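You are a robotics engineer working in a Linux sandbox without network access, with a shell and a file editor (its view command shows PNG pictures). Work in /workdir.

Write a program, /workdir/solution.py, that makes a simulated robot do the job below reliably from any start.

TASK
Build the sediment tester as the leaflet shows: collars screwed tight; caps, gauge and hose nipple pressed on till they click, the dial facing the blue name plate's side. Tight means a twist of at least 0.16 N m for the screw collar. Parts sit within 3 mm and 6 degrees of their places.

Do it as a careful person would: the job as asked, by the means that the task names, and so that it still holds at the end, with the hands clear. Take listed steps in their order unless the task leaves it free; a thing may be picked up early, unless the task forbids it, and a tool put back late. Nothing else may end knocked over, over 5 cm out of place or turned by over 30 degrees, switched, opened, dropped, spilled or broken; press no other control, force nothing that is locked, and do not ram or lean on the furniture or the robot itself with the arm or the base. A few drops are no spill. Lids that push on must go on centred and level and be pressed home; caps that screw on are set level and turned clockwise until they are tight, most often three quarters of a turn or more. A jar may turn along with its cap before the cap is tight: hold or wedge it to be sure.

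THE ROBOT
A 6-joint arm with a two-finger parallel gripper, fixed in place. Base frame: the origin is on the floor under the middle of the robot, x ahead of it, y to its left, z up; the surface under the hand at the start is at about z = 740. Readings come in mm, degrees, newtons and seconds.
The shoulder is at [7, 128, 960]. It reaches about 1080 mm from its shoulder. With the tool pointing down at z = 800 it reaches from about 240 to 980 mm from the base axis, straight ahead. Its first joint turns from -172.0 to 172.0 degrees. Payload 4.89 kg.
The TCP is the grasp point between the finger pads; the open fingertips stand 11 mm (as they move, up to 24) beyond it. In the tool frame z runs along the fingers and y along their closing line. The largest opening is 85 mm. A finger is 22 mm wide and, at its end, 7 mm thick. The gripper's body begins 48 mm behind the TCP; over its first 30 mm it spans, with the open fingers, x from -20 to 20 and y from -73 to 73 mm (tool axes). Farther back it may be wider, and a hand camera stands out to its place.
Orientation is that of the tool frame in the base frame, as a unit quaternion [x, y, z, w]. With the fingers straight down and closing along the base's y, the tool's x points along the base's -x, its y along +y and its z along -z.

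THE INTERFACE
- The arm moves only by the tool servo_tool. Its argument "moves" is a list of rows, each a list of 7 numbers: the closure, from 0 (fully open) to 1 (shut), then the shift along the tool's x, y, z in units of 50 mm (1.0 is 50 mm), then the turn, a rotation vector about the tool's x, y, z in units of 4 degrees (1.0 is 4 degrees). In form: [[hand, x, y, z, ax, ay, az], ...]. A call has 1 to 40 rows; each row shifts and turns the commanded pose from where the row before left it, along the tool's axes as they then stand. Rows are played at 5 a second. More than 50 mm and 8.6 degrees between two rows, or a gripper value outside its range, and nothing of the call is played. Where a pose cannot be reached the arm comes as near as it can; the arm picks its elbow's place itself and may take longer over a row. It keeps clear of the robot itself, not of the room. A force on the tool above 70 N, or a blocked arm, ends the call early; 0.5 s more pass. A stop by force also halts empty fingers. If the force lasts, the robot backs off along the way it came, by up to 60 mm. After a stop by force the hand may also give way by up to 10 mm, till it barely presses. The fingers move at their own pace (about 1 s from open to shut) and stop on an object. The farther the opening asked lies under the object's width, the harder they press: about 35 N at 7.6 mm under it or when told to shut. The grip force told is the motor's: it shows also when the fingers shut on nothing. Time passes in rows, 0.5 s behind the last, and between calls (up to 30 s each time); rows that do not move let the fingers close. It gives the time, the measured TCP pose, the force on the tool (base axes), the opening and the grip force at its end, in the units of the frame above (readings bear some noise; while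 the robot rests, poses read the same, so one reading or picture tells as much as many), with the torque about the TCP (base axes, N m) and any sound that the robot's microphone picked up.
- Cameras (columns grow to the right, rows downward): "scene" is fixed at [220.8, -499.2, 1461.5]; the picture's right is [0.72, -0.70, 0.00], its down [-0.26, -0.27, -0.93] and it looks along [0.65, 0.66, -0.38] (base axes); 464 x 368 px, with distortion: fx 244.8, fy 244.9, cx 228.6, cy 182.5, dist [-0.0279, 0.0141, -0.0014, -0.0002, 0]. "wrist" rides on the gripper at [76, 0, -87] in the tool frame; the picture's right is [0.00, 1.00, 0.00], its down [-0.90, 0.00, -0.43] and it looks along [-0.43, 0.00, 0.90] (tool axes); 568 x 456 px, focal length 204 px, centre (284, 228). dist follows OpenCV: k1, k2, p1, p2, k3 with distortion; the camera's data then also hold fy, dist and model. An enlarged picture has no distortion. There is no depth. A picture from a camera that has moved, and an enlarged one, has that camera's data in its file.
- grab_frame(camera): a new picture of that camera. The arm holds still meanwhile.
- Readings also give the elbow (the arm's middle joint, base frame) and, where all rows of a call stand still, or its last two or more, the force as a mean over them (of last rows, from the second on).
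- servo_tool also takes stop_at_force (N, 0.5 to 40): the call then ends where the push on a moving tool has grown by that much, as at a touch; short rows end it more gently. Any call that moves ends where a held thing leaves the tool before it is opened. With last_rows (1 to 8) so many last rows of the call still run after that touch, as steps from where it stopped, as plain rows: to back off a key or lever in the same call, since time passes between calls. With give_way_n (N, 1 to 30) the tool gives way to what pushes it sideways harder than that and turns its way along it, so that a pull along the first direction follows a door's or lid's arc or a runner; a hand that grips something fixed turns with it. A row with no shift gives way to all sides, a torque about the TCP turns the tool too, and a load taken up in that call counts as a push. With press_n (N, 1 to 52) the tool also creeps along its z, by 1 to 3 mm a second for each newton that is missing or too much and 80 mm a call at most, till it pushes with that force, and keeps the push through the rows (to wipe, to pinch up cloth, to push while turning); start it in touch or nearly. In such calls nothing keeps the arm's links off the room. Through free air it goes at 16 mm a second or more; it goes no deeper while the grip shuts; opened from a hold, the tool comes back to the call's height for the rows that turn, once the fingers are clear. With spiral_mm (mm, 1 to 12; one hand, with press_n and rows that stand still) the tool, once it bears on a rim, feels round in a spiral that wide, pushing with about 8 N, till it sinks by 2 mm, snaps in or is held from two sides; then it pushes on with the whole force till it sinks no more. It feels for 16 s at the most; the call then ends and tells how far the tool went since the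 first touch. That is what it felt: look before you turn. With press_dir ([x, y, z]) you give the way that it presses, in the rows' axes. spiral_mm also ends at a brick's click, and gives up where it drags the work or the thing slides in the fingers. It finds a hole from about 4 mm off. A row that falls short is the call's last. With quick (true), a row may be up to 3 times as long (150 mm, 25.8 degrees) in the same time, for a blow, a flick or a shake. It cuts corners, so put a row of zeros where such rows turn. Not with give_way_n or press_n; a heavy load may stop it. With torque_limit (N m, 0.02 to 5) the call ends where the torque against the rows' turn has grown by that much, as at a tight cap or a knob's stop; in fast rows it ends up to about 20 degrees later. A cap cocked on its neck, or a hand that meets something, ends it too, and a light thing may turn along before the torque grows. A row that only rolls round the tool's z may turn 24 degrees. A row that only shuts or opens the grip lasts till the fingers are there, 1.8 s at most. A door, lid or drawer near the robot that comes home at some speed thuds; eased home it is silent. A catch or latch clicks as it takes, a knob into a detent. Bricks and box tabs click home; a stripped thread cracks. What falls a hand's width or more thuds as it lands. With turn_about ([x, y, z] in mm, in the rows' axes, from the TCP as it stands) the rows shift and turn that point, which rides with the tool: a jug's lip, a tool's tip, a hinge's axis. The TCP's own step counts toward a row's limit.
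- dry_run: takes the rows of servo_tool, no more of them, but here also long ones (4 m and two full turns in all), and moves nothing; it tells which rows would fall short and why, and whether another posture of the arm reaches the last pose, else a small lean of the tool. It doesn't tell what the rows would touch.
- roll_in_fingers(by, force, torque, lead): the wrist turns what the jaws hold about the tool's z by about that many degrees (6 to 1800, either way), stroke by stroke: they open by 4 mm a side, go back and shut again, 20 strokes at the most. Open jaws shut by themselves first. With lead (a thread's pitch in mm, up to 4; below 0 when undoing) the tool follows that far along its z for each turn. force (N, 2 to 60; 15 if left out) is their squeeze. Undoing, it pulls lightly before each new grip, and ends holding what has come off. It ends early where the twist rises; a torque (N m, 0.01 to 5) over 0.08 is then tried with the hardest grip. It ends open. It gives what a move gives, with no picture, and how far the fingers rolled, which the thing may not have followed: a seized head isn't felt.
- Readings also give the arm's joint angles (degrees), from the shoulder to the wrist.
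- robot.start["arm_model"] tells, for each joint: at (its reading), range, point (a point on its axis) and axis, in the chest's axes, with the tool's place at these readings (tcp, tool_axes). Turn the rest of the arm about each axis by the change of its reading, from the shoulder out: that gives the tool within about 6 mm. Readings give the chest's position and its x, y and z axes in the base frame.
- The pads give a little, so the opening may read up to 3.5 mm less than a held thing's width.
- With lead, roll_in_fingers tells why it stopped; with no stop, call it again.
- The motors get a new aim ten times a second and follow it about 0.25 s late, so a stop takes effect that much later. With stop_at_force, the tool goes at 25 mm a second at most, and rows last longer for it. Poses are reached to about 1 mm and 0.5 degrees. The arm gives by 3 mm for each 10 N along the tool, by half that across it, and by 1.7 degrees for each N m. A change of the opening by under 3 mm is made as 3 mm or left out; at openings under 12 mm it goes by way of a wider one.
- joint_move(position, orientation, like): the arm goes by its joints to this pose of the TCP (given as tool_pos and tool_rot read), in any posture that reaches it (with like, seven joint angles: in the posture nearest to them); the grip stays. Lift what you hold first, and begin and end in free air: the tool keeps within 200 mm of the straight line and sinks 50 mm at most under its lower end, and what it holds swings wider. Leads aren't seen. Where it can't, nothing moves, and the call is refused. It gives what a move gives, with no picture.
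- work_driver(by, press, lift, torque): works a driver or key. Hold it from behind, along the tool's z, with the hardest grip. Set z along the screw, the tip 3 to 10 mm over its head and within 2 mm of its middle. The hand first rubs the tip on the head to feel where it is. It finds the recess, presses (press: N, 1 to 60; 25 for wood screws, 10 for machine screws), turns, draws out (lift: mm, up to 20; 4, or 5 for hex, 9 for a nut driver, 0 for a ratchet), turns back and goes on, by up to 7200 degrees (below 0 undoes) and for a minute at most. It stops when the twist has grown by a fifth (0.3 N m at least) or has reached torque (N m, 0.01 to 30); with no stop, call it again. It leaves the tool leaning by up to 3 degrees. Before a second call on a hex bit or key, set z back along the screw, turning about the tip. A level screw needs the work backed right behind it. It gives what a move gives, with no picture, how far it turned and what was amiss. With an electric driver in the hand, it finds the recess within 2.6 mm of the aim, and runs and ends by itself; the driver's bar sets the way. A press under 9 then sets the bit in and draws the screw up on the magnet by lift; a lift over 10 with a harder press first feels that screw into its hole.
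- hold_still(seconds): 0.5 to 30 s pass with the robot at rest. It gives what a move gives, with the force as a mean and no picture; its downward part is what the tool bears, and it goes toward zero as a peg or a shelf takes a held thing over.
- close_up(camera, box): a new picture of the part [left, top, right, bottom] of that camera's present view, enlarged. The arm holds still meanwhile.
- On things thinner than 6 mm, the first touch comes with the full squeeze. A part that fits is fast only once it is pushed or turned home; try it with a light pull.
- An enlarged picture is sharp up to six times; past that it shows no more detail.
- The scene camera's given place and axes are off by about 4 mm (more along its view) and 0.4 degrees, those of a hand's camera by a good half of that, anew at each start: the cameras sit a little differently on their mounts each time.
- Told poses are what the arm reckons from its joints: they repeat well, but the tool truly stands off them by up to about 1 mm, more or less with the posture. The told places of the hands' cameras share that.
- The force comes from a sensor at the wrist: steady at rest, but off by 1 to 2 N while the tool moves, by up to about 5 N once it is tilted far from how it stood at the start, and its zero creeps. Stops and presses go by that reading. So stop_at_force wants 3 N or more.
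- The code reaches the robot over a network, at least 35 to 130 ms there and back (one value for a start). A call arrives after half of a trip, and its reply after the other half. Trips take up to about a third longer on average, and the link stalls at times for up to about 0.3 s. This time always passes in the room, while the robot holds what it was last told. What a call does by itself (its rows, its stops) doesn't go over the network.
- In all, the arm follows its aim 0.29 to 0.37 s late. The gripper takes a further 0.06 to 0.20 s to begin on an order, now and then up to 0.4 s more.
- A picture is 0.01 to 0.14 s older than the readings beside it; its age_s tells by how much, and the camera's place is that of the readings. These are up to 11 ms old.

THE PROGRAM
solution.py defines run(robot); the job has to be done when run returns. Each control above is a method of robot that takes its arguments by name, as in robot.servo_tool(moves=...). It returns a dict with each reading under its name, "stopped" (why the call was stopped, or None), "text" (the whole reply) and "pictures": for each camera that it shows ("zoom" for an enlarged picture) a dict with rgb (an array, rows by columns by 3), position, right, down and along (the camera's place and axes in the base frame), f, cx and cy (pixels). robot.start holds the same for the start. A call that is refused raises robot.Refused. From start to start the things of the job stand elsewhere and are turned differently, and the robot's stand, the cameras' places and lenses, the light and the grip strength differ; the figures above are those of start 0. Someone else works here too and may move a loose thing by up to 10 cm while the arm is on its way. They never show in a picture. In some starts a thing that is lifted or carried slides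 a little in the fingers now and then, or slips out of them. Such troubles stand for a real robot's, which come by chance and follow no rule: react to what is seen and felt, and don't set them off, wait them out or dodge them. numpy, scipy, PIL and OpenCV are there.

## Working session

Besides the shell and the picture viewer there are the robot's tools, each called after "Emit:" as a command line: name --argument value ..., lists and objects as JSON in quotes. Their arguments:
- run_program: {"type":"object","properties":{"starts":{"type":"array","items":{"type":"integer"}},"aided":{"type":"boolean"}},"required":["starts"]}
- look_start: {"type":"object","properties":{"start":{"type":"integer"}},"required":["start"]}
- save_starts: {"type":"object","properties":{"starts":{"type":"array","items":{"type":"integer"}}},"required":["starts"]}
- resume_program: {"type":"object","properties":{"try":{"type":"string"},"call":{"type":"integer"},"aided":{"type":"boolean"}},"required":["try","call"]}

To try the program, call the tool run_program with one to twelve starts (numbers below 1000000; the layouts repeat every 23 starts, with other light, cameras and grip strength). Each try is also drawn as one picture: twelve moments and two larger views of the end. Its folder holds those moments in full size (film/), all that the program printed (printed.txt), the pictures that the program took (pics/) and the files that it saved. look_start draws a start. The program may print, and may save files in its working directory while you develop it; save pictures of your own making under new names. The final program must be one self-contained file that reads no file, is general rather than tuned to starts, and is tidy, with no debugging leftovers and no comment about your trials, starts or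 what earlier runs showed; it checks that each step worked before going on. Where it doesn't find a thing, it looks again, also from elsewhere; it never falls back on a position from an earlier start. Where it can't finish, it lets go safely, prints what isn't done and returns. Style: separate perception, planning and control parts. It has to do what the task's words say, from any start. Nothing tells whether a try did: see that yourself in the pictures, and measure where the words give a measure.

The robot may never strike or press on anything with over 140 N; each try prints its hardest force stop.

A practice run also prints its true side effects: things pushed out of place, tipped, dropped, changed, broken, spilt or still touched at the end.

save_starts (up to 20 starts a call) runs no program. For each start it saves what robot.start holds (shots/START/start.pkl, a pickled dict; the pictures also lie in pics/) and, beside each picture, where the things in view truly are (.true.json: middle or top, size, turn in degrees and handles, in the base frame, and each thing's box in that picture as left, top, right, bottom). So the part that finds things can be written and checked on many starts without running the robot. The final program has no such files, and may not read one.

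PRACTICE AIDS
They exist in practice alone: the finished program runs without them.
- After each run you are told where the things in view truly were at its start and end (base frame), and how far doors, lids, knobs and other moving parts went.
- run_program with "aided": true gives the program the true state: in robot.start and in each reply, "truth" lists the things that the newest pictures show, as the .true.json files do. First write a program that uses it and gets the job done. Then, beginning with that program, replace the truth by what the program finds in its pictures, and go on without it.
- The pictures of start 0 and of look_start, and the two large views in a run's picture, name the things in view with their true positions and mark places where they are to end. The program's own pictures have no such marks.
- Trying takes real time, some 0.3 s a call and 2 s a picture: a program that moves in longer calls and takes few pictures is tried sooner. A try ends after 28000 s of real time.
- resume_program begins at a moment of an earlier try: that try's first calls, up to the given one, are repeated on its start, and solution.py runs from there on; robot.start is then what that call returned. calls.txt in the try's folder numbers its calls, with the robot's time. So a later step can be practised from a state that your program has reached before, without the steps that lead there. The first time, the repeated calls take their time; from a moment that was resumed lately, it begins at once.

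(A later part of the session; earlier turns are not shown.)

```bash
cd /workdir && cat src/30*.py
```

```text
def camera_error(views, model, pose):
    """The error of the camera's told pose, from views of one upright thing; with the thing's place and the misfit."""
    sights = []
    for view in views:
        fit = fit_model([view], model, slide_to_edges(view, model, pose, 9)[0], np.array([9, 9, 9, 0.01, 0.01, 0.01]))
        if fit.support > 0.6:
            sights.append((view.pose, carry(inverse(view.pose), fit.pose[:3, 3])))

    def error_of(x):
        return frame(x[:3], Rotation.from_rotvec(x[3:6], degrees=True).as_matrix())

    def misfits(x):
        gaps = [x[:3] / 3, x[3:6] / 0.3, x[9:] / 0.003]
        for camera, seen in sights:
            gap = carry(inverse(camera @ error_of(x)), pose[:3, 3] + x[6:9]) - seen * (1 + x[9])
            gaps.append(gap @ with_axis((0, 0, 0), seen)[:3, :3] / (0.12, 0.12, 0.45))
        return np.concatenate(gaps)

    if len(sights) < max(6, len(views) - 1):
        return np.eye(4), pose, np.inf
    found = least_squares(misfits, np.zeros(10), x_scale="jac")
    return error_of(found.x), shifted(pose, found.x[6:9]), float(np.sqrt(np.mean(found.fun ** 2)))


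def edge_support(view, model, pose, blockers=()):
    """The pixels and normals of a model's edges in a picture, and how clearly each shows there, from 0 to 1."""
    points, normals = visible_edges(view, model, pose, blockers)
    pixels = view.project(carry(pose, points))
    if len(points) < 5:
        return pixels, normals, np.zeros(len(points))
    gap, strength = match_edges(view, pixels, normals, 2.0)
    return pixels, normals, strength / (strength + 2) * np.exp(-(gap / 1.5) ** 2)


def edge_merit(view, model, pose, blockers=()):
    """How clearly the picture shows the model's edges, from 0 to 1."""
    support = edge_support(view, model, pose, blockers)[2]
    return float(support.sum()) / max(len(support), 15)


def outline(view, points, margin=0.0):
    """The mask of the picture's part that a convex thing covers, with a margin in mm."""
    mask = np.zeros(view.rgb.shape[:2], np.uint8)
    if (carry(inverse(view.pose), points)[:, 2] > 20).all():
        hull = cv2.convexHull(np.round(view.project(points)).astype(np.int32))
        cv2.fillConvexPoly(mask, hull, 1)
        cv2.polylines(mask, [hull], True, 1, max(1, int(2 * margin * view.scale(points.mean(0)))))
    return mask > 0


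def find_rectangles(view, length, width, z, count=3):
    """The likeliest poses of a rectangle that lies level at a height."""
    cell, side = 2.5, 480
    tone = cv2.GaussianBlur(np.sqrt(view.rgb.astype(np.float32).mean(2) + 10) * 22, (0, 0), 0.8)
    tone[view.covered] = np.nan
    centre = view.at_height(view.size / 2, z)
    lens = np.array([[view.f, 0, view.centre[0]], [0, view.f, view.centre[1]], [0, 0, 1]]) @ inverse(view.pose)[:3]
    halves = [int(round(size / cell / 2)) for size in (length, width)]
    found = []
    for yaw in range(0, 180, 2):
        plane = frame(centre) @ turn(Z, yaw) @ frame((-cell * side / 2, -cell * side / 2, 0))
        to_picture = lens @ plane[:, [0, 1, 3]] * [cell, cell, 1]
        level = cv2.warpPerspective(tone, to_picture, (side, side), flags=cv2.INTER_LINEAR | cv2.WARP_INVERSE_MAP,
                                    borderValue=np.nan)
        slopes = [np.nan_to_num(np.abs(cv2.Sobel(level, cv2.CV_32F, dx, 1 - dx, scale=1 / 8))) for dx in (1, 0)]
        merit = 1.0
        for axis in (0, 1):
            edge = np.maximum(slopes[axis] - 2 * slopes[1 - axis], 0)
            run = 2 * halves[1 - axis]
            edge = cv2.blur(edge / (edge + 2), (run, 1) if axis else (1, run)) + 0.02
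            merit = merit * np.roll(edge, halves[axis], 1 - axis) * np.roll(edge, -halves[axis], 1 - axis)
        row, col = np.unravel_index(merit.argmax(), merit.shape)
        found.append((merit[row, col], plane @ frame((cell * col, cell * row, 0))))
    poses = []
    for _, pose in sorted(found, key=lambda f: -f[0]):
        if len(poses) < count and all(norm(pose[:3, 3] - other[:3, 3]) > 15 for other in poses):
            poses.append(pose)
    return poses


def silhouette(view, things, margin=0.0):
    """The mask of the picture's part that things cover, with a margin in mm."""
    mask = np.zeros(view.rgb.shape[:2], bool)
    for thing in things:
        for block in thing.blocks:
            mask |= outline(view, block.corners(), margin)
    return mask


def colour_masks(rgb, grey, boost=1.0):
    """Which of the colours are of each named sort, given the bench's grey; with a boost, pale hues count too."""
    r, g, b = np.moveaxis((rgb + 6) / (grey + 6), -1, 0) ** boost
    masks = {"green": (g > 1.35 * r) & (g > 1.25 * b), "blue": (b > 1.55 * r) & (b > 1.15 * g),
             "amber": (r > 1.35 * b) & (g > 1.2 * b)}
    neutral = ~(masks["green"] | masks["blue"] | masks["amber"])
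    return {**masks, "grey": neutral, "white": neutral & (g > 0.9)}


def bench_grey(view):
    return np.median(view.smooth[~view.covered][::7], 0)


LEVEL_FIT, ROUGH_FIT = np.array([8, 8, 0.5, 0.05, 0.05, 3]), np.array([8, 8, 4, 0.4, 0.4, 3])


def find_fixture(view, kind, scene):
    """A board or the manifold where the view shows it best, with the merit of the match."""
    plate = kind.blocks[0]
    top = 2 * plate.half[2]
    best, best_merit = None, 0.0
    for pose in find_rectangles(view, *(2 * plate.half[:2]), scene.bench + top):
        if any(norm(pose[:2, 3] - other.pose[:2, 3]) < 120 for other in scene.of(*FIXTURES) if other.kind is not kind):
            continue
        pose = fit_model([view], kind.model, shifted(pose, -top * Z), ROUGH_FIT, reach=6).pose
        if kind is MANIFOLD:
            ways = [pose, pose @ turn(Z, 180)]
            colours = [view.sample(view.project(carry(way, NAME_PLATE))) + 6 for way in ways]
            blue = [np.percentile(c[:, 2] / c[:, 0], 70) for c in colours]
            pose, plausible = ways[int(np.argmax(blue))], max(blue) > 1.12 * min(blue)
        else:
            rim = np.array([a + share * (b - a) for a, b in kind.model.lines[:4] for share in np.linspace(0.1, 0.9, 9)])
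            inner, outer = (view.sample(view.project(carry(pose, rim * [k, k, 1]))).mean(1) for k in (0.95, 1.35))
            plausible = np.median(inner / outer) < 0.92
        sides = [edge_merit(view, Model([], [line]), pose) for line in kind.model.lines[:4]]
        merit = np.prod(sides) ** 0.25
        if plausible and merit > best_merit:
            best, best_merit = Thing(kind, with_axis((*pose[:2, 3], scene.bench), Z, pose[:3, 0])), merit
    return best, best_merit


def find_fixtures(view, scene, least):
    """The missing fixtures that the view shows with at least this merit."""
    found = []
    for thing, merit in sorted((find_fixture(view, kind, scene) for kind in scene.missing(FIXTURES)), key=lambda f: -f[1]):
        if merit > least and all(norm(thing.pose[:2, 3] - other.pose[:2, 3]) > 120 for other in found):
            found.append(thing)
    return found


def changes(view, before, motion, height):
    """The mask of what differs from an earlier picture of things that have since made this motion, as the camera has."""
    grid = np.stack(np.meshgrid(*(np.arange(n) for n in view.size)), -1)
    then = np.sqrt(before.sample(before.project(carry(inverse(motion), view.at_height(grid, height)))) + 10)
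    now, play = np.sqrt(view.smooth + 10), np.ones((3, 3), np.uint8)
    then *= np.median(now / then)
    beyond = np.maximum(now - cv2.dilate(then, play), cv2.erode(then, play) - now).max(2)
    mask = cv2.morphologyEx((beyond > 0.5).astype(np.uint8), cv2.MORPH_OPEN, play)
    return cv2.dilate(mask, play, iterations=3) > 0


def explained(view, things, changed=False):
    """The mask of the pixels that show the hand or known things other than boards; the manifold where it is unchanged."""
    manifolds = [thing for thing in things if thing.kind is MANIFOLD]
    parts = [thing for thing in things if thing.kind not in FIXTURES]
    return view.covered | silhouette(view, parts, 4) | (silhouette(view, manifolds, 3) & np.logical_not(changed))


def oddness(view, boards, scale):
    """How much each pixel stands out, by its tone or by an edge, from the bench or the board around it."""
    tone = np.sqrt(view.smooth + 10)
    around = cv2.medianBlur(np.clip(15 * tone, 0, 255).astype(np.uint8), 2 * int(45 * scale) + 1) / 15
    contrast, edges = np.abs(tone - around).max(2), view.crisp[0].copy()
    for board in boards:
        whole = silhouette(view, [board], 3)
        if whole.any():
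            contrast[whole] = np.minimum(contrast[whole], np.abs(tone[whole] - np.median(tone[whole], 0)).max(1))
        for line in board.kind.model.lines:
            edges[outline(view, carry(board.pose, line), 4)] = 0
    return np.clip((contrast - 0.35) / 0.65, 0, 1) + np.clip((edges - 1.5) / 2.5, 0, 1)


def peaks_of(heap, scale, least):
    """Pixels where an image has its tops, a part's width apart at least; with the heights of these."""
    tops = np.argwhere((heap == cv2.dilate(heap, np.ones((int(30 * scale),) * 2, np.uint8))) & (heap > least))
    return [(top[::-1].astype(float), float(heap[tuple(top)])) for top in tops]


def find_spots(view, scene, changed=False):
    """Where in an overview an unknown part may lie: a patch of a part's hue, or one that stands out.

    Returns (merit, pixel, hue or None) for each spot.
    """
    unknown, spots = ~explained(view, scene.things, changed), []
    scale = view.scale(view.at_height(view.size / 2, scene.bench))
    masks = colour_masks(view.smooth, scene.grey)
    for hue in HUES:
        mask = cv2.morphologyEx((masks[hue] & unknown).astype(np.uint8), cv2.MORPH_CLOSE, np.ones((int(8 * scale),) * 2, np.uint8))
        _, labels, stats, _ = cv2.connectedComponentsWithStats(mask)
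        small = (labels > 0) & (stats[labels, cv2.CC_STAT_AREA] < 7000 * scale ** 2)
        solid = cv2.morphologyEx(small.astype(np.float32), cv2.MORPH_CLOSE, np.ones((int(20 * scale),) * 2, np.uint8))
        spots += [(height, pixel, hue) for pixel, height in peaks_of(cv2.GaussianBlur(solid, (0, 0), 13 * scale), scale, 0.15)]
    heap = cv2.GaussianBlur((oddness(view, scene.of(*BOARDS), scale) * unknown).astype(np.float32), (0, 0), 12 * scale)
    ring = np.array([r * heading(a) for r in (50, 58) for a in range(0, 360, 10)])
    for pixel, height in peaks_of(heap, scale, 0.1):
        around = view.sample(view.project(view.at_height(pixel, scene.bench + 12) + ring), heap)
        spots.append((max(height - 1.5 * np.median(around), 0.15 * height), pixel, None))
    return [spot for spot in spots if spot[0] > 0.08]


def find_bare_bench(view, scene):
    """New points of the bench, within easy reach, that have nothing around them."""
    scale = view.scale(view.at_height(view.size / 2, scene.bench))
    plain = (view.crisp[0] < 2.5) & (np.abs(view.smooth / bench_grey(view) - 1).max(2) < 0.22)
    plain &= ~view.covered & ~silhouette(view, scene.things, 4)
    room = cv2.distanceTransform(np.pad(plain, 1).astype(np.uint8), cv2.DIST_L2, 3)[1:-1, 1:-1]
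    stride = int(25 * scale)
    points = view.at_height(np.argwhere(room[::stride, ::stride] > 55 * scale)[:, ::-1] * stride, scene.bench)
    nearest = np.linalg.norm(points[:, None] - scene.bare, axis=2).min(1, initial=np.inf)
    return points[(np.linalg.norm(points[:, :2], axis=1) < 820) & (nearest > 18)]


def on_ray(kind, pose, ray):
    """The pose, shifted sideways till the part's middle lies on a ray (eye, direction)."""
    middle = carry(pose, kind.model.middle)
    return shifted(pose, ray_at(ray, middle[2]) - middle)


def resting_poses(kind, scene, ray):
    """Groups of poses in which a part may rest near a ray: one for each rest on each top, and one for each seat."""
    def yaws(pose):
        return [turn(Z, yaw) for yaw in range(0, 360, 360 if kind.is_round and abs(pose[2, 2]) > 0.999 else 15)]

    groups = []
    for height, top in scene.tops(ray, scene.of(*FIXTURES), plates_only=True):
        rests = kind.rests + ([frame(kind.perch * Z)] if top is PAD_BOARD and kind.perch is not None else [])
        groups += [[on_ray(kind, frame(height * Z) @ yaw @ rest, ray) for yaw in yaws(rest)] for rest in rests]
    for seat in scene.ready_seats(kind) + scene.holders(kind):
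        if norm(ray_at(ray, seat.pose[2, 3]) - seat.pose[:3, 3]) < 45:
            groups.append([seat.pose @ yaw for yaw in yaws(seat.pose)])
    return groups


def propped_poses(kind, scene, ray):
    """For each level near a ray, the poses of a part that leans there in any direction."""
    ups = np.linspace(1, 0, 70) if kind is PAD else np.linspace(1, -1, 140)
    axes = [with_axis((0, 0, 0), np.sqrt(1 - up ** 2) * heading(137.5 * i) + up * Z) for i, up in enumerate(ups)]
    poses, levels = [kind.set_down(axis @ inverse(DIAL) if kind is GAUGE else axis) for axis in axes], []
    for height in sorted(height for height, _ in scene.tops(ray, scene.things)):
        if not levels or height > levels[-1] + 25:
            levels.append(height)
    return [[on_ray(kind, shifted(pose, (level + 4) * Z), ray) for pose in poses] for level in levels]


def freedom(thing):
    """How far a fit may move a part that lies so."""
    if thing.propped:
        return np.array([6, 6, 3, 12, 12, 12])
    tilt = 0.3 if abs(thing.pose[2, 2]) > 0.999 else 2.0
    return np.array([8, 8, 0.5, tilt, tilt, 0.01 if thing.kind.is_round and tilt < 1 else 15])


def blockers_of(things):
    return [(thing.kind.model, thing.pose) for thing in things]


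def stem_shows(view, pose, blockers):
    heights = visible_edges(view, STEM, pose, blockers)[0][:, 2]
    return (heights < -7).any() and ((heights > -3) & (heights < -0.1)).any()


def fit_part(views, kind, pose, spread, blockers=(), axes=None, swing=10):
    """A part's pose from a good guess. A gauge's round body leaves open where its stem points, so that is tried out."""
    if kind is not GAUGE:
        return fit_model(views, kind.model, pose, spread, axes, blockers, reach=3, pivot=kind.model.middle).pose
    pose = fit_model(views, GAUGE_BODY, pose, spread, axes, blockers, reach=3, pivot=DIAL[:3, 3]).pose
    if swing < 180 and not any(stem_shows(view, pose, blockers) for view in views):
        return pose
    swung = [pose @ DIAL @ turn(Z, angle) @ inverse(DIAL) for angle in range(-swing, swing + 1, 2)]
    pose = max(swung, key=lambda guess: sum(edge_merit(view, STEM, guess) for view in views))
    return fit_model(views, kind.model, pose, spread, axes, blockers, pivot=DIAL[:3, 3]).pose


def refit(view, thing, neighbours, reach, spread, swing=10):
    """The pose of a loose part that has been found to within reach."""
    blockers = blockers_of(neighbours)
    pose = slide_to_edges(view, thing.kind.model, thing.pose, reach, blockers, Z, steps=9)[0]
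    return fit_part([view], thing.kind, pose, spread, blockers, swing=swing)


def find_standing(views, thing, blockers, reach, sway=0.5, company=()):
    """The pose of a thing that stands in the tester, and how well the first view bears it out.

    company are the things that it stands on or that lie on it; they help to find it.
    """
    model, to_thing = thing.kind.model, inverse(thing.pose)
    whole = model if not company else Model(
        model.solids + [solid.moved(to_thing @ other.pose) for other in company for solid in other.kind.model.solids],
        dots=model.dots)
    spread, pivot = np.array([3, 3, max(0.5, sway / 3), sway, sway, 0.01 if thing.kind.is_round else 10]), thing.kind.top * Z
    fits = [fit_model(views, whole, pose, spread, blockers=blockers, reach=1 + sway, pivot=pivot)
            for pose in (thing.pose, slide_to_edges(views[0], whole, thing.pose, reach, blockers, Z)[0])]
    merits = [edge_merit(views[0], whole, fit.pose, blockers) + 0.005 * fit.dots / len(views) for fit in fits]
    pose = fits[int(merits[1] > merits[0] + 0.02)].pose
    if company:
        blockers = list(blockers) + blockers_of(company)
        pose = fit_model(views, model, pose, spread * (0.1, 0.1, 1, 1, 1, 1), blockers=blockers, reach=0.5, pivot=pivot).pose
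    return pose, max(merits)


# A pad's faint edges say little about how far off it is.
HELD_FIT, FAINT_FIT = np.array([1.5, 1, 0.8, 1, 3, 1.5]), np.array([1.5, 1, 0.08, 1, 3, 1.5])
SLID_FIT = np.array([3, 1, 3, 1.5, 6, 2])


def find_in_hand(view, kind, held):
    """A held part's pose in the tool frame, about where it was or slid and swung between the pads; with its merit."""
    tool, model = view.tool, kind.model
    best = fit_part([view], kind, tool @ held, FAINT_FIT if kind is PAD else HELD_FIT, axes=tool)
    best_merit = edge_merit(view, model, best) + (0.16 if kind is PAD else 0.06)
    pads = frame(15 * Z)
    swung = [tool @ pads @ turn(Y, pitch) @ inverse(pads) @ held for pitch in range(-24, 25, 8)]
    guesses = [slide_to_edges(view, model, pose, 10, normal=tool[:3, 1]) for pose in swung]
    for pose, _ in sorted(guesses, key=lambda guess: -guess[1])[:3]:
        pose = fit_part([view], kind, pose, SLID_FIT, axes=tool)
        merit = edge_merit(view, model, pose)
        if merit > best_merit:
            best, best_merit = pose, merit
    return inverse(tool) @ best, best_merit


def shows_wrong_face(view, thing, blockers=()):
    """Whether a picture has marks where a part should be plain, or none where it should have some."""
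    model, eye = thing.kind.model, carry(inverse(thing.pose), view.eye)
    for face in thing.kind.faces:
        if unit(eye - face.points[0]) @ face.normal > 0.35:
            points = face.points[in_sight(view, model, thing.pose, face.points, blockers)]
            if len(points) > 120:
                marks = view.sample(view.project(carry(thing.pose, points)), dark_marks(view, view.scale(thing.middle), 100))
                return ((marks > 0.06).mean() > 0.02) != face.marked
    return False


def has_room(thing, neighbours, bench):
    """Whether a part can lie there among its neighbours: not in one of them, nor in mid-air if it is propped."""
    skin = thing.kind.model.skin
    skin = carry(thing.pose, skin[skin[:, 2] > -0.1] if thing.tilt < 12 else skin)
    gap = min([skin[:, 2].min() - bench] + [block.distance(skin).min() for other in neighbours for block in other.blocks])
    rivals = [other for other in neighbours if other.kind is thing.kind or (other.kind in PARTS and not other.seat)]
    return gap > -4 and (gap < 3.5 or not thing.propped) and all(norm(other.middle - thing.middle) > 13 for other in rivals)


def closedness(view, thing, blockers):
    """How clearly a part's edges show in the directions, and on the sides, where they show least."""
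    pixels, normals, support = edge_support(view, thing.kind.model, thing.pose, blockers)
    directions, sides = (np.array([heading(a)[:2] for a in angles]).T for angles in (range(0, 180, 30), range(0, 360, 45)))
    facing, lying = (normals @ directions) ** 8, np.maximum(unit(pixels - view.project(thing.middle)) @ sides, 0) ** 6
    by_direction = support @ facing / (facing.sum(0) + 0.5)
    by_side = (support @ lying + 0.15) / (lying.sum(0) + 0.5)
    return float(np.sqrt(by_direction.min() * np.sort(by_side)[:3].mean()))


def likeness(view, thing, neighbours, grey):
    """How well a picture bears out a part: by its colour, its faces, its edges, its dots and the lack of edges round it."""
    model, blockers, scale = thing.kind.model, blockers_of(neighbours), view.scale(thing.middle)
    skin = model.skin[::1 + len(model.skin) // 400]
    skin = carry(thing.pose, skin[in_sight(view, model, thing.pose, skin, blockers)])
    if len(skin) < 25 or shows_wrong_face(view, thing, blockers):
        return 0.0
    if colour_masks(view.sample(view.project(skin)), grey, 3 if thing.kind.hue else 1)[thing.kind.colour].mean() < 0.4:
        return 0.0
    around = silhouette(view, [thing], 10) & ~silhouette(view, [thing], 3) & ~explained(view, neighbours)
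    merit = closedness(view, thing, blockers) - 0.5 * (view.crisp[0][around] > 3).sum() / max(around.sum(), 100)
    if len(model.dots):
        merit += 0.004 * (np.abs(match_dots(view, model, thing.pose, find_dots(view, scale))[2]) < 0.4 * scale).sum()
    return max(merit, 0.0)


def identify(view, ray, kinds, scene, propped=False):
    """The few parts, at rest or else propped, that best explain a picture near a ray; as (merit, thing), best first."""
    finds = []
    for kind in kinds:
        guesses = []
        for poses in (propped_poses if propped else resting_poses)(kind, scene, ray):
            slid = [slide_to_edges(view, kind.model, pose, 20 if kind.hue else 27, normal=Z) for pose in poses]
            guesses += sorted(slid, key=lambda guess: -guess[1])[:(6 if propped else 1 if kind is GAUGE else 3)]
        for pose, merit in guesses:
            if merit > max(0.75 * max(guess[1] for guess in guesses), 0.2):
                thing = Thing(kind, pose, propped)
                neighbours = scene.near(thing.middle)
                thing.pose = refit(view, thing, neighbours, 3.5, freedom(thing), swing=180)
                if propped or has_room(thing, neighbours, scene.bench):
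                    finds.append((likeness(view, thing, neighbours, scene.grey) * (1.15 if scene.is_perched(thing) else 1), thing))
    best = []
    for merit, thing in sorted(finds, key=lambda find: -find[0]):
        if merit > 0.1 and not any(thing.kind is other.kind and norm(thing.middle - other.middle) < 3
                                   and angle_between(thing.pose[:3, 2], other.pose[:3, 2]) < 8 for _, other in best):
            best.append((merit, thing))
    return best[:4]


def cross_check(things, first, second, scene):
    """Fits guesses from a first picture to a second one too. Returns those that can be, as (merit, thing)."""
    finds = []
    for guess in things:
        kind, thing = guess.kind, Thing(guess.kind, guess.pose, guess.propped)
        if thing.propped:
            depths = np.arange(-36.0, 37.0)[:, None] * unit(thing.middle - first.eye)
            thing.pose = best_shift(second, kind.model, thing.pose, depths, 2.0)[0]
        neighbours = scene.near(thing.middle)
        thing.pose = fit_part([first, second], kind, thing.pose, freedom(thing), blockers_of(neighbours), swing=180)
        if kind is PAD and thing.tilt > 90:
            thing.pose = thing.pose @ frame(kind.top * Z) @ turn(X, 180)
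        if has_room(thing, neighbours, scene.bench):
            merit = np.sqrt(np.prod([likeness(view, thing, neighbours, scene.grey) for view in (first, second)]))
            finds.append((merit * (0.88 if thing.propped else 1), thing))
    return finds


class Scene:
    """What is known of the bench: its height and colour, points where it is bare, the things on it and the seats."""

    def __init__(self):
        self.bench, self.grey, self.bare = BENCH_HEIGHT, None, np.zeros((0, 3))
        self.things, self.seats = [], []

    def add(self, thing):
        """Notes a part, with the pedestal under it if it is a pad in its place on the board."""
        self.things.append(thing)
        if thing.kind is PAD and self.is_perched(thing) and all(norm(p.top - thing.middle) > 25 for p in self.of(PEDESTAL)):
            self.things.append(Thing(PEDESTAL, thing.pose))

    def is_perched(self, thing):
        perch = thing.kind.perch
        return perch is not None and thing.tilt < 3 and abs(thing.pose[2, 3] - self.bench - BOARD_TOP - perch) < 2.5

    def move_fixture(self, fixture, pose):
        """Notes that a board or the manifold has been moved, with all that is on it."""
        change, plate = pose @ inverse(fixture.pose), fixture.blocks[0]
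        riders = {thing for thing in self.things + [seat.site for seat in self.seats]
                  if plate.distance(np.array([*thing.middle[:2], plate.pose[2, 3]])) < 0}
        for thing in riders:
            thing.pose = change @ thing.pose

    def note_seated(self):
        """Gives each seat that is ready the loose part that sits in it."""
        for thing in self.loose(*PARTS):
            for seat in self.ready_seats(thing.kind):
                if seat.holds(thing):
                    seat.fill(thing)

    @property
    def open_seats(self):
        return [seat for seat in self.seats if not seat.done]

    def ready_seats(self, *kinds):
        return [seat for seat in self.seats if seat.kind in kinds and seat.is_ready]

    def holders(self, kind):
        """The funnel board's holes, as seats in which a part of this kind can be stood up on its way."""
        pose = self.of(FUNNEL_BOARD)[0].pose
        pose = pose @ turn(Z, 180 * (pose[:2, 1] @ pose[:2, 3] < 0))
        return [Seat(kind, {HOLE: Thing(HOLE, pose @ hole)}) for hole in HOLES if kind in PORTS]

    def fixture_at(self, point):
        return min(self.of(*FIXTURES), key=lambda fixture: fixture.blocks[0].distance(point))

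    def of(self, *kinds):
        return [thing for thing in self.things if thing.kind in kinds]

    def loose(self, *kinds):
        return [thing for thing in self.of(*kinds) if thing.seat is None]

    def missing(self, kinds=PARTS):
        return [kind for kind in kinds if len(self.of(kind)) < kind.count]

    def near(self, point, without=()):
        """The things that may hide, or show beside, something at a point."""
        return [thing for thing in self.things
                if thing not in without and min(block.distance(point) for block in thing.blocks) < 70]

    def tops(self, ray, things, plates_only=False):
        """The bench and the level tops of things that a part on a ray may lie on, as (height, kind)."""
        tops, covered = [], False
        for thing in things:
            for block in thing.blocks[:1 if plates_only else None]:
                if abs(block.pose[2, 2]) > 0.99:
                    middle, height = block.pose[2, 3], block.pose[2, 3] + block.half[-1]
                    tall = Block(block.pose, [*block.half[:-1], 1000], block.is_round)
                    tops += [(height, thing.kind)] * bool(tall.distance(ray_at(ray, height + 10)) < 12)
                    covered |= thing.kind in FIXTURES and middle < self.bench + 12 and tall.distance(ray_at(ray, middle)) < -20
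        return tops + [(self.bench, None)] * (not covered or not tops)
```

```bash
cd /workdir && cat src/50*.py src/60*.py
```

```text
# =============================================================================
# Control
# =============================================================================

class Trouble(Exception):
    """A step did not work out."""


class OutOfReach(Trouble):
    """The arm cannot take a pose."""


class Arm:
    """Moves the tool along paths given in the base frame and keeps the latest readings."""

    def __init__(self, robot):
        self.robot = robot
        self.closure, self.clicks = 0.0, 0
        self.note(robot.start)
        self.aim = self.pose.copy()

    def note(self, reply):
        self.reply = reply
        self.pose = frame(reply["tool_pos"], Rotation.from_quat(reply["tool_rot"]).as_matrix())
        self.opening, self.squeeze = float(reply["grip_width"]), float(reply["finger_force"])
        self.force = np.array(reply.get("mean force", reply["wrist_force"]), float)
        self.twist = -float(np.dot(reply["wrist_torque"], self.pose[:3, 2]))
        self.clicks += any(sound in reply["text"].lower() for sound in ("heard: snap", "heard: click"))
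        return reply

    @property
    def position(self):
        return self.pose[:3, 3]

    @property
    def holds(self):
        """Whether the fingers have met something on their way to the opening asked."""
        return self.squeeze > 0.8 and self.opening > 3

    def rows_along(self, path, step, swing):
        """Rows that lead through the path's poses, each with the aim that it leaves."""
        rows, aim = [], self.aim
        for goal in path:
            start, spin = aim, rotation_between(aim, goal)
            count = max(1, int(np.ceil(max(norm(goal[:3, 3] - start[:3, 3]) / step, norm(spin) / swing) - 1e-6)))
            for i in range(1, count + 1):
                next_pose = blend(start, goal, i / count)
                shift = np.round(carry(inverse(aim), next_pose[:3, 3]), 1)
                spin = np.round(rotation_between(aim, next_pose), 1)
                aim = aim @ frame(shift, Rotation.from_rotvec(spin, degrees=True).as_matrix())
                rows.append(([self.closure, *map(float, shift / 50), *map(float, spin / 4)], aim))
        return rows

    def follow(self, path, step=40.0, swing=7.5, rest=1, **options):
        """Goes through the poses, step mm and swing degrees a row at most. Returns whether it got to the end."""
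        rows = self.rows_along(path, step, swing)
        rows += [([self.closure] + [0.0] * 6, rows[-1][1])] * rest
        for first in range(0, len(rows), 40):
            batch = rows[first:first + 40]
            reply = self.note(self.robot.servo_tool(moves=[row for row, _ in batch], **options))
            self.aim = batch[-1][1]
            short = bool(reply["stopped"]) or "out of reach" in reply["text"]
            if short or "press_n" in options:
                self.aim = self.pose.copy()
                return not short
        return True

    def ask_opening(self, opening):
        """Sets the opening that the fingers go to during the next move."""
        self.closure = float(np.clip(1 - opening / 85.0, 0, 1))

    def grip(self, opening):
        self.ask_opening(opening)
        self.note(self.robot.servo_tool(moves=[[self.closure] + [0.0] * 6] * 2))

    def rest(self, seconds=0.5):
        self.note(self.robot.hold_still(seconds=seconds))

    def settle(self, goal, point, tolerance=0.2):
        """Sets the tool down on its goal again and again till the tool-frame point lies right sideways."""
        misses = []
        for attempt in range(14):
            miss = carry(self.pose, point) - carry(goal, point)
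            if norm(miss[:2]) < tolerance * (1 + 0.08 * attempt) and abs(miss[2]) < 0.8:
                return
            misses.append(carry(self.pose, point) - carry(self.aim, point))
            aim = shifted(goal, -np.sum(misses, 0) / (len(misses) + 0.5))
            if not self.follow([shifted(aim, 2 * heading(137 * attempt) + 2 * Z), aim], rest=0):
                return

    def touch(self, shift, force=4.0, step=1.2):
        """Moves slowly by the shift. Returns whether something stopped the tool on the way."""
        return not self.follow([shifted(self.aim, shift)], step=step, stop_at_force=force)


class Camera:
    """The wrist camera, with the error of its told pose taken out."""

    def __init__(self, robot, arm):
        self.robot, self.arm = robot, arm
        picture = robot.start["pictures"]["wrist"]
        self.f, self.centre = picture["f"], np.array([picture["cx"], picture["cy"]])
        self.size = np.array(picture["rgb"].shape[1::-1], float)
        self.mount = inverse(arm.pose) @ self.told_pose(picture)
        self.sightings = 1
        self.error = np.eye(4)

    @staticmethod
    def told_pose(picture):
        axes = np.column_stack([picture["right"], picture["down"], picture["along"]])
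        return frame(picture["position"], Rotation.from_matrix(axes).as_matrix())

    def view(self, point=None, width=None):
        """A new picture: the whole view, or one enlarged to show so many mm around a point."""
        if point is None:
            picture = self.robot.grab_frame(camera="wrist")["pictures"]["wrist"]
        else:
            local = carry(inverse(self.arm.pose @ self.mount @ self.error), point)
            depth = max(local[2], 20.0)
            off_axis = np.hypot(1, norm(local[:2]) / depth)
            half = self.size / 2 / np.clip(self.size[1] * depth / (self.f * width * off_axis), 1, 6)
            middle = np.clip(self.centre + self.f * local[:2] / depth, half, self.size - half)
            box = [float(c) for c in (*(middle - half), *(middle + half))]
            picture = self.robot.close_up(camera="wrist", box=box)["pictures"]["zoom"]
        told = self.told_pose(picture)
        self.sightings += 1
        self.mount = blend(self.mount, inverse(self.arm.pose) @ told, 1 / self.sightings)
        pose = placed(told, (told[:3, 3] + carry(self.arm.pose, self.mount[:3, 3])) / 2)
        return View(picture["rgb"], pose @ self.error, picture["f"], picture["cx"], picture["cy"],
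                    pose @ inverse(self.mount), self.arm.opening)

    def facing(self, tool, point, distance, slant):
        """The tool, shifted to have a point so far from the camera, slant degrees from its z toward the fingers."""
        sight = np.array([-np.sin(np.radians(slant)), 0, np.cos(np.radians(slant))])
        return placed(tool, point - tool[:3, :3] @ (self.mount[:3, 3] + distance * sight))


class Pilot:
    """Takes the hand, with what it carries, round the things on the bench."""

    def __init__(self, robot, scene):
        self.scene, self.linkage = scene, Linkage(robot.start)
        self.arm = Arm(robot)
        self.camera = Camera(robot, self.arm)
        self.carried, self.held = None, None

    @property
    def load(self):
        return None if self.carried is None else carry(self.held, self.carried.kind.model.skin[::5])

    def room(self, without=None):
        return Room(self.linkage, self.scene, without or self.carried)

    def check_hold(self):
        if self.carried is not None and not self.arm.holds:
            raise Trouble("it is not in the fingers")

    def move(self, path, **options):
        """Follows a path that has to be free."""
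        arrived = self.arm.follow(path, **options)
        self.check_hold()
        if self.arm.reply["stopped"]:
            raise Trouble("a move ended early (%s)" % self.arm.reply["stopped"])
        if not arrived:
            raise OutOfReach("the arm does not get there")

    def go(self, tool, opening=None):
        """Takes the tool through free air to a pose, with the fingers going to an opening on the way."""
        arm = self.arm
        if opening is not None:
            arm.ask_opening(opening)
        self.move(self.room().route(arm.aim, tool, max(arm.opening, opening or 0), self.load), rest=2)
        if norm(arm.position - tool[:3, 3]) > 1.3 or norm(rotation_between(arm.pose, tool)) > 0.9:
            arm.aim = arm.pose.copy()

    def reach(self, tool):
        """Takes the open hand to a pose, if one is given. Returns whether it got there."""
        try:
            if tool is not None:
                self.go(tool, 85)
        except OutOfReach:
            return False
        return tool is not None

    def go_to_see(self, point, distances, slants, tools=None, besides=None):
        """Brings the camera to see a point, the hand turned like one of the tools. Returns whether it could.

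        The first distances and slants are preferred; besides is an eye to keep away from.
        """
        outward = bearing(point - self.linkage.base)
        tools = tools or [tool_down(point, outward, lean) @ turn(Z, roll) for lean in (0, 30) for roll in range(0, 360, 15)]
        poses, costs = zip(*((self.camera.facing(tool, point, distance, slant), i + j) for tool in tools
                             for (i, distance), (j, slant) in itertools.product(enumerate(distances), enumerate(slants))))
        return self.reach(self.room().viewpoint(np.array(poses), np.array(costs), point, self.arm.aim, besides))


# =============================================================================
# The job
# =============================================================================

class Surveyor:
    """Takes the camera round the bench and keeps the scene up to date.

    clutter are spots that turned out to be nothing, upsets the points where parts were lost. Once it is wary,
    parts may lie in any pose, and each find is checked from two sides.
    """

    HEIGHT, LOW, FIELD = 415.0, 340.0, 640.0
    HINTED, PLAIN = 0.35, 0.44
    FAINT, DOUBTFUL, LIKELY, CERTAIN = 0.15, 0.25, 0.3, 0.55

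    def __init__(self, pilot):
        self.pilot, self.camera, self.scene = pilot, pilot.camera, pilot.scene
        self.clutter, self.upsets, self.blanks, self.wary = [], [], [], False

    def overview(self, point, height=HEIGHT):
        """A picture of the bench around a point, or None where the arm cannot get."""
        point = np.array([point[0], point[1], self.scene.bench])
        tools = [tool_down(point, bearing(point - self.pilot.linkage.base) + yaw) for yaw in (-15, 0, 15)]
        for slant in (10, 18, 26, 34):
            if self.pilot.go_to_see(point, [height / np.cos(np.radians(slant))], [slant], tools):
                return self.camera.view(point, self.FIELD * height / self.HEIGHT)
        return None

    def find_fixtures(self):
        """Sweeps over the bench, from the middle outward, till both boards and the manifold are found."""
        base, scene = self.pilot.linkage.base, self.scene
        scene.things = []
        for radius, swing in itertools.product((700, 520), (0, 22, 44, -22, 66, -44, 88)):
            view = self.overview(base + radius * heading(swing))
            for guess in find_fixtures(view, scene, self.HINTED) if view else []:
                view = self.overview(guess.middle)
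                for thing in find_fixtures(view, scene, self.PLAIN) if view else []:
                    if norm(thing.middle - guess.middle) < 50:
                        scene.add(thing)
                        scene.grey = bench_grey(view) if scene.grey is None or thing.kind is MANIFOLD else scene.grey
            if not scene.missing(FIXTURES):
                return
        raise Trouble("cannot find the " + " or the ".join(kind.name for kind in scene.missing(FIXTURES)))

    def check_fixture(self, view, fixture):
        """Notes where a board or the manifold stands now."""
        found, merit = find_fixture(view, fixture.kind, self.scene)
        if merit > self.PLAIN:
            pose = max((found.pose @ turn(Z, yaw) for yaw in range(0, 360, 90)), key=lambda way: way[:3, 0] @ fixture.pose[:3, 0])
            if norm((pose - fixture.pose)[:2] * [120, 0, 0, 1]) > 6:
                self.scene.move_fixture(fixture, pose)
        if not self.scene.seats or fixture.kind in BOARDS:
            level = placed(fixture.pose, [*fixture.pose[:2, 3], self.scene.bench])
            fixture.pose = fit_model([view], fixture.kind.model, level, LEVEL_FIT, reach=6).pose

    def next_spot(self, view, hue, tried, changed=False):
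        """The most promising point of an overview for an unknown part of this hue; or None."""
        best, best_merit = None, 0.0
        for merit, pixel, spot_hue in find_spots(view, self.scene, changed):
            point = view.at_height(pixel, self.scene.bench + 20)
            merit *= 0.4 ** sum(norm(point - other) < 20 for other in self.clutter)
            if (spot_hue == hue and merit > best_merit and norm(pixel - view.size / 2) < 0.45 * view.size[1]
                    and all(norm(point - other) > 15 for other in tried)):
                best, best_merit = point, merit
        return best

    def guesses(self, view, point, kinds):
        """The missing parts of these kinds that a close picture may show about a point; as (merit, thing), best first."""
        ray, kinds = (view.eye, point - view.eye), self.scene.missing(kinds)
        finds = [find for propped in range(1 + self.wary) for find in identify(view, ray, kinds, self.scene, bool(propped))]
        finds.sort(key=lambda find: -find[0])
        return [find for find in finds if find[0] > max(self.DOUBTFUL, 0.6 * finds[0][0])]

    def leaves_doubt(self, finds):
        (merit, thing), *others = finds
        return merit < self.CERTAIN or thing.kind is GAUGE or any(other > 0.8 * merit for other, _ in others)

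    def confirm(self, first, finds):
        """Looks at a find from a second side. Notes and returns the part that explains both pictures, if one does."""
        scene, things = self.scene, [thing for _, thing in finds]
        point = things[0].middle
        if not self.pilot.go_to_see(point, (230, 280, 330), (25, 10), besides=first.eye):
            return None
        second = self.camera.view(point, 130)
        finds = cross_check(things, first, second, scene)
        if all(merit < self.CERTAIN for merit, _ in finds):
            kinds = [kind for kind in PARTS if kind.hue == things[0].kind.hue]
            finds += cross_check([thing for _, thing in self.guesses(second, point, kinds)], second, first, scene)
        merit, thing = max(finds, key=lambda find: find[0], default=(0, None))
        if merit < self.LIKELY:
            return None
        scene.add(thing)
        return thing

    def search(self, view, changed=False):
        """Enlarges the spots of an overview one by one, then checks the finds that leave a doubt."""
        scene, doubtful = self.scene, []
        for hue in (*HUES, None):
            kinds, tried, misses = [kind for kind in PARTS if kind.hue == hue], [], 0
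            while scene.missing(kinds) and misses < (2 if hue else 4):
                point = self.next_spot(view, hue, tried, changed)
                if point is None:
                    break
                tried.append(point)
                close_view = self.camera.view(point, 130)
                finds = self.guesses(close_view, point, kinds)
                if not finds:
                    self.clutter.append(point)
                    misses += 1
                elif self.wary or self.leaves_doubt(finds):
                    scene.things.append(finds[0][1])
                    doubtful.append((point, close_view, finds))
                else:
                    scene.add(finds[0][1])
        scene.bare = np.vstack([scene.bare, find_bare_bench(view, scene)])
        for point, close_view, finds in doubtful:
            scene.things.remove(finds[0][1])
            if not self.confirm(close_view, finds):
                self.clutter.append(point)

    def scan(self, point, height=HEIGHT):
        """Looks around a point: at a fixture that stands there, and for missing parts."""
        view = self.overview(point, height)
        if view is not None:
            for fixture in self.scene.of(*FIXTURES):
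                if norm(fixture.pose[:2, 3] - point[:2]) < 20:
                    self.check_fixture(view, fixture)
            self.search(view)

    def photograph_manifold(self):
        """Takes pictures of the bare manifold from both sides, against which a part that falls on it will show."""
        manifold, self.blanks = self.scene.of(MANIFOLD)[0], []
        for side in (-90, 90):
            tools = [tool_down(manifold.middle, bearing(manifold.pose[:3, 0]) + side + swing) for swing in (-15, 0, 15)]
            if self.pilot.go_to_see(manifold.middle, [self.HEIGHT], (16, 22), tools):
                self.blanks.append((self.camera.view(manifold.middle, 520), manifold.pose))

    def scan_manifold(self):
        manifold = self.scene.of(MANIFOLD)[0]
        for blank, pose in self.blanks:
            motion = manifold.pose @ inverse(pose)
            if self.scene.missing() and self.pilot.reach(motion @ blank.tool):
                view = self.camera.view(manifold.middle, 520)
                self.search(view, changes(view, blank, motion, self.scene.bench + 20))

    def study(self, point):
        """Looks closely for a missing part at a point, or on whatever lies below it."""
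        scene = self.scene
        point = np.array([*point[:2], 10 + max(height for height, _ in scene.tops((point, -Z), scene.things))])
        if self.pilot.go_to_see(point, (230, 280, 330), (0, 12, 24)):
            view = self.camera.view(point, 130)
            finds = self.guesses(view, point, PARTS)
            thing = finds and self.confirm(view, finds)
            if thing:
                thing.trusted = norm(flat(thing.middle - point)) < 3

    def find_perched_pad(self, point):
        """A pad that lies in its place on the board, near a point; or None."""
        scene, view, tried = self.scene, self.overview(point), []
        for _ in range(8 if view else 0):
            tried.append(self.next_spot(view, None, tried))
            if tried[-1] is None:
                break
            for merit, thing in self.guesses(self.camera.view(tried[-1], 130), tried[-1], [PAD, SUPPORT])[:1]:
                if merit > self.CERTAIN and thing.kind is PAD and scene.is_perched(thing):
                    return thing
        return None

    def calibrate(self):
        """Finds the error of the camera's told pose, and the bench's height, from views all round a pad."""
        pilot, scene = self.pilot, self.scene
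        for attempt in range(5):
            pad = self.find_perched_pad(scene.of(PAD_BOARD)[0].middle + 30 * attempt * heading(120 * attempt))
            if pad is None:
                continue
            outward, views = bearing(pad.middle - pilot.linkage.base), []
            for yaw, lean, slant in ((0, 25, 28), (0, -25, 25), (-90, 0, 0), (-90, 0, 36), (0, 0, 0), (80, 0, 36), (80, 0, 0)):
                tools = [tool_down(pad.middle, outward + yaw + swing, lean) for swing in (-15, 0, 15)]
                if pilot.go_to_see(pad.middle, [175], [slant], tools):
                    views.append(self.camera.view(pad.middle, 65))
            error, pose, misfit = camera_error(views, PAD.model, pad.pose)
            bench = pose[2, 3] - PAD.perch - BOARD_TOP
            if misfit < 1.5 and abs(bench - scene.bench) < 6:
                self.camera.error, scene.bench = self.camera.error @ error, bench
                return
        raise Trouble("cannot calibrate the camera on a pad")

    def find_parts(self, kinds=PARTS):
        """Looks over the boards and the manifold, then in ever wider rings, till no part of these kinds is missing."""
        scene = self.scene
        for reach, height in ((0, self.HEIGHT), (150, self.LOW), (280, self.HEIGHT)):
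            for kind, side in itertools.product(FIXTURES, (0, 90, 180, 270) if reach else (0,)):
                if scene.missing(kinds):
                    self.scan(carry(scene.of(kind)[0].pose, reach * heading(side)), height)
            if self.wary and not reach:
                self.scan_manifold()
        self.wary |= bool(scene.missing(kinds))

    def sight(self, thing):
        """Looks from where the hand is whether a loose part still lies about there, and notes its pose."""
        scene, view = self.scene, self.camera.view(thing.middle, 130)
        neighbours = scene.near(thing.middle, [thing])
        spread = np.minimum(freedom(thing), (4, 4, 0.5, 1.5, 1.5, 2 if thing.propped else 8))
        found = Thing(thing.kind, refit(view, thing, neighbours, 5, spread))
        if likeness(view, found, neighbours, scene.grey) > self.LIKELY:
            thing.pose = found.pose
        elif not thing.trusted:
            self.lose(thing)
            raise Trouble("it is no longer where it was")

    def lose(self, thing):
        """Notes that a part has to be found again, about where it was last."""
        self.scene.things.remove(thing)
        if thing.seat:
            thing.seat.vacate()
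        self.upsets.append(thing.middle)
        self.wary = True

    def find_again(self):
        """Looks for lost parts where they were lost, then all round there."""
        scene = self.scene
        while self.upsets:
            point = self.upsets.pop()
            nearest = scene.fixture_at(point)
            steps = [(self.study, point), (self.scan, nearest.middle), (self.scan, point, self.LOW)]
            steps += [(self.scan_manifold,)] * (nearest.kind is MANIFOLD)
            steps += [(self.scan, point + 130 * heading(side), self.LOW) for side in (0, 120, 240)]
            known = len(scene.of(*PARTS))
            for step, *arguments in steps:
                if scene.missing() and len(scene.of(*PARTS)) == known:
                    step(*arguments)
        scene.note_seated()

    def survey(self):
        self.find_fixtures()
        self.calibrate()
        self.scan(self.scene.of(MANIFOLD)[0].middle)
        self.photograph_manifold()
        self.scene.seats = seats_on(self.scene.of(MANIFOLD)[0])
        self.find_parts()
```

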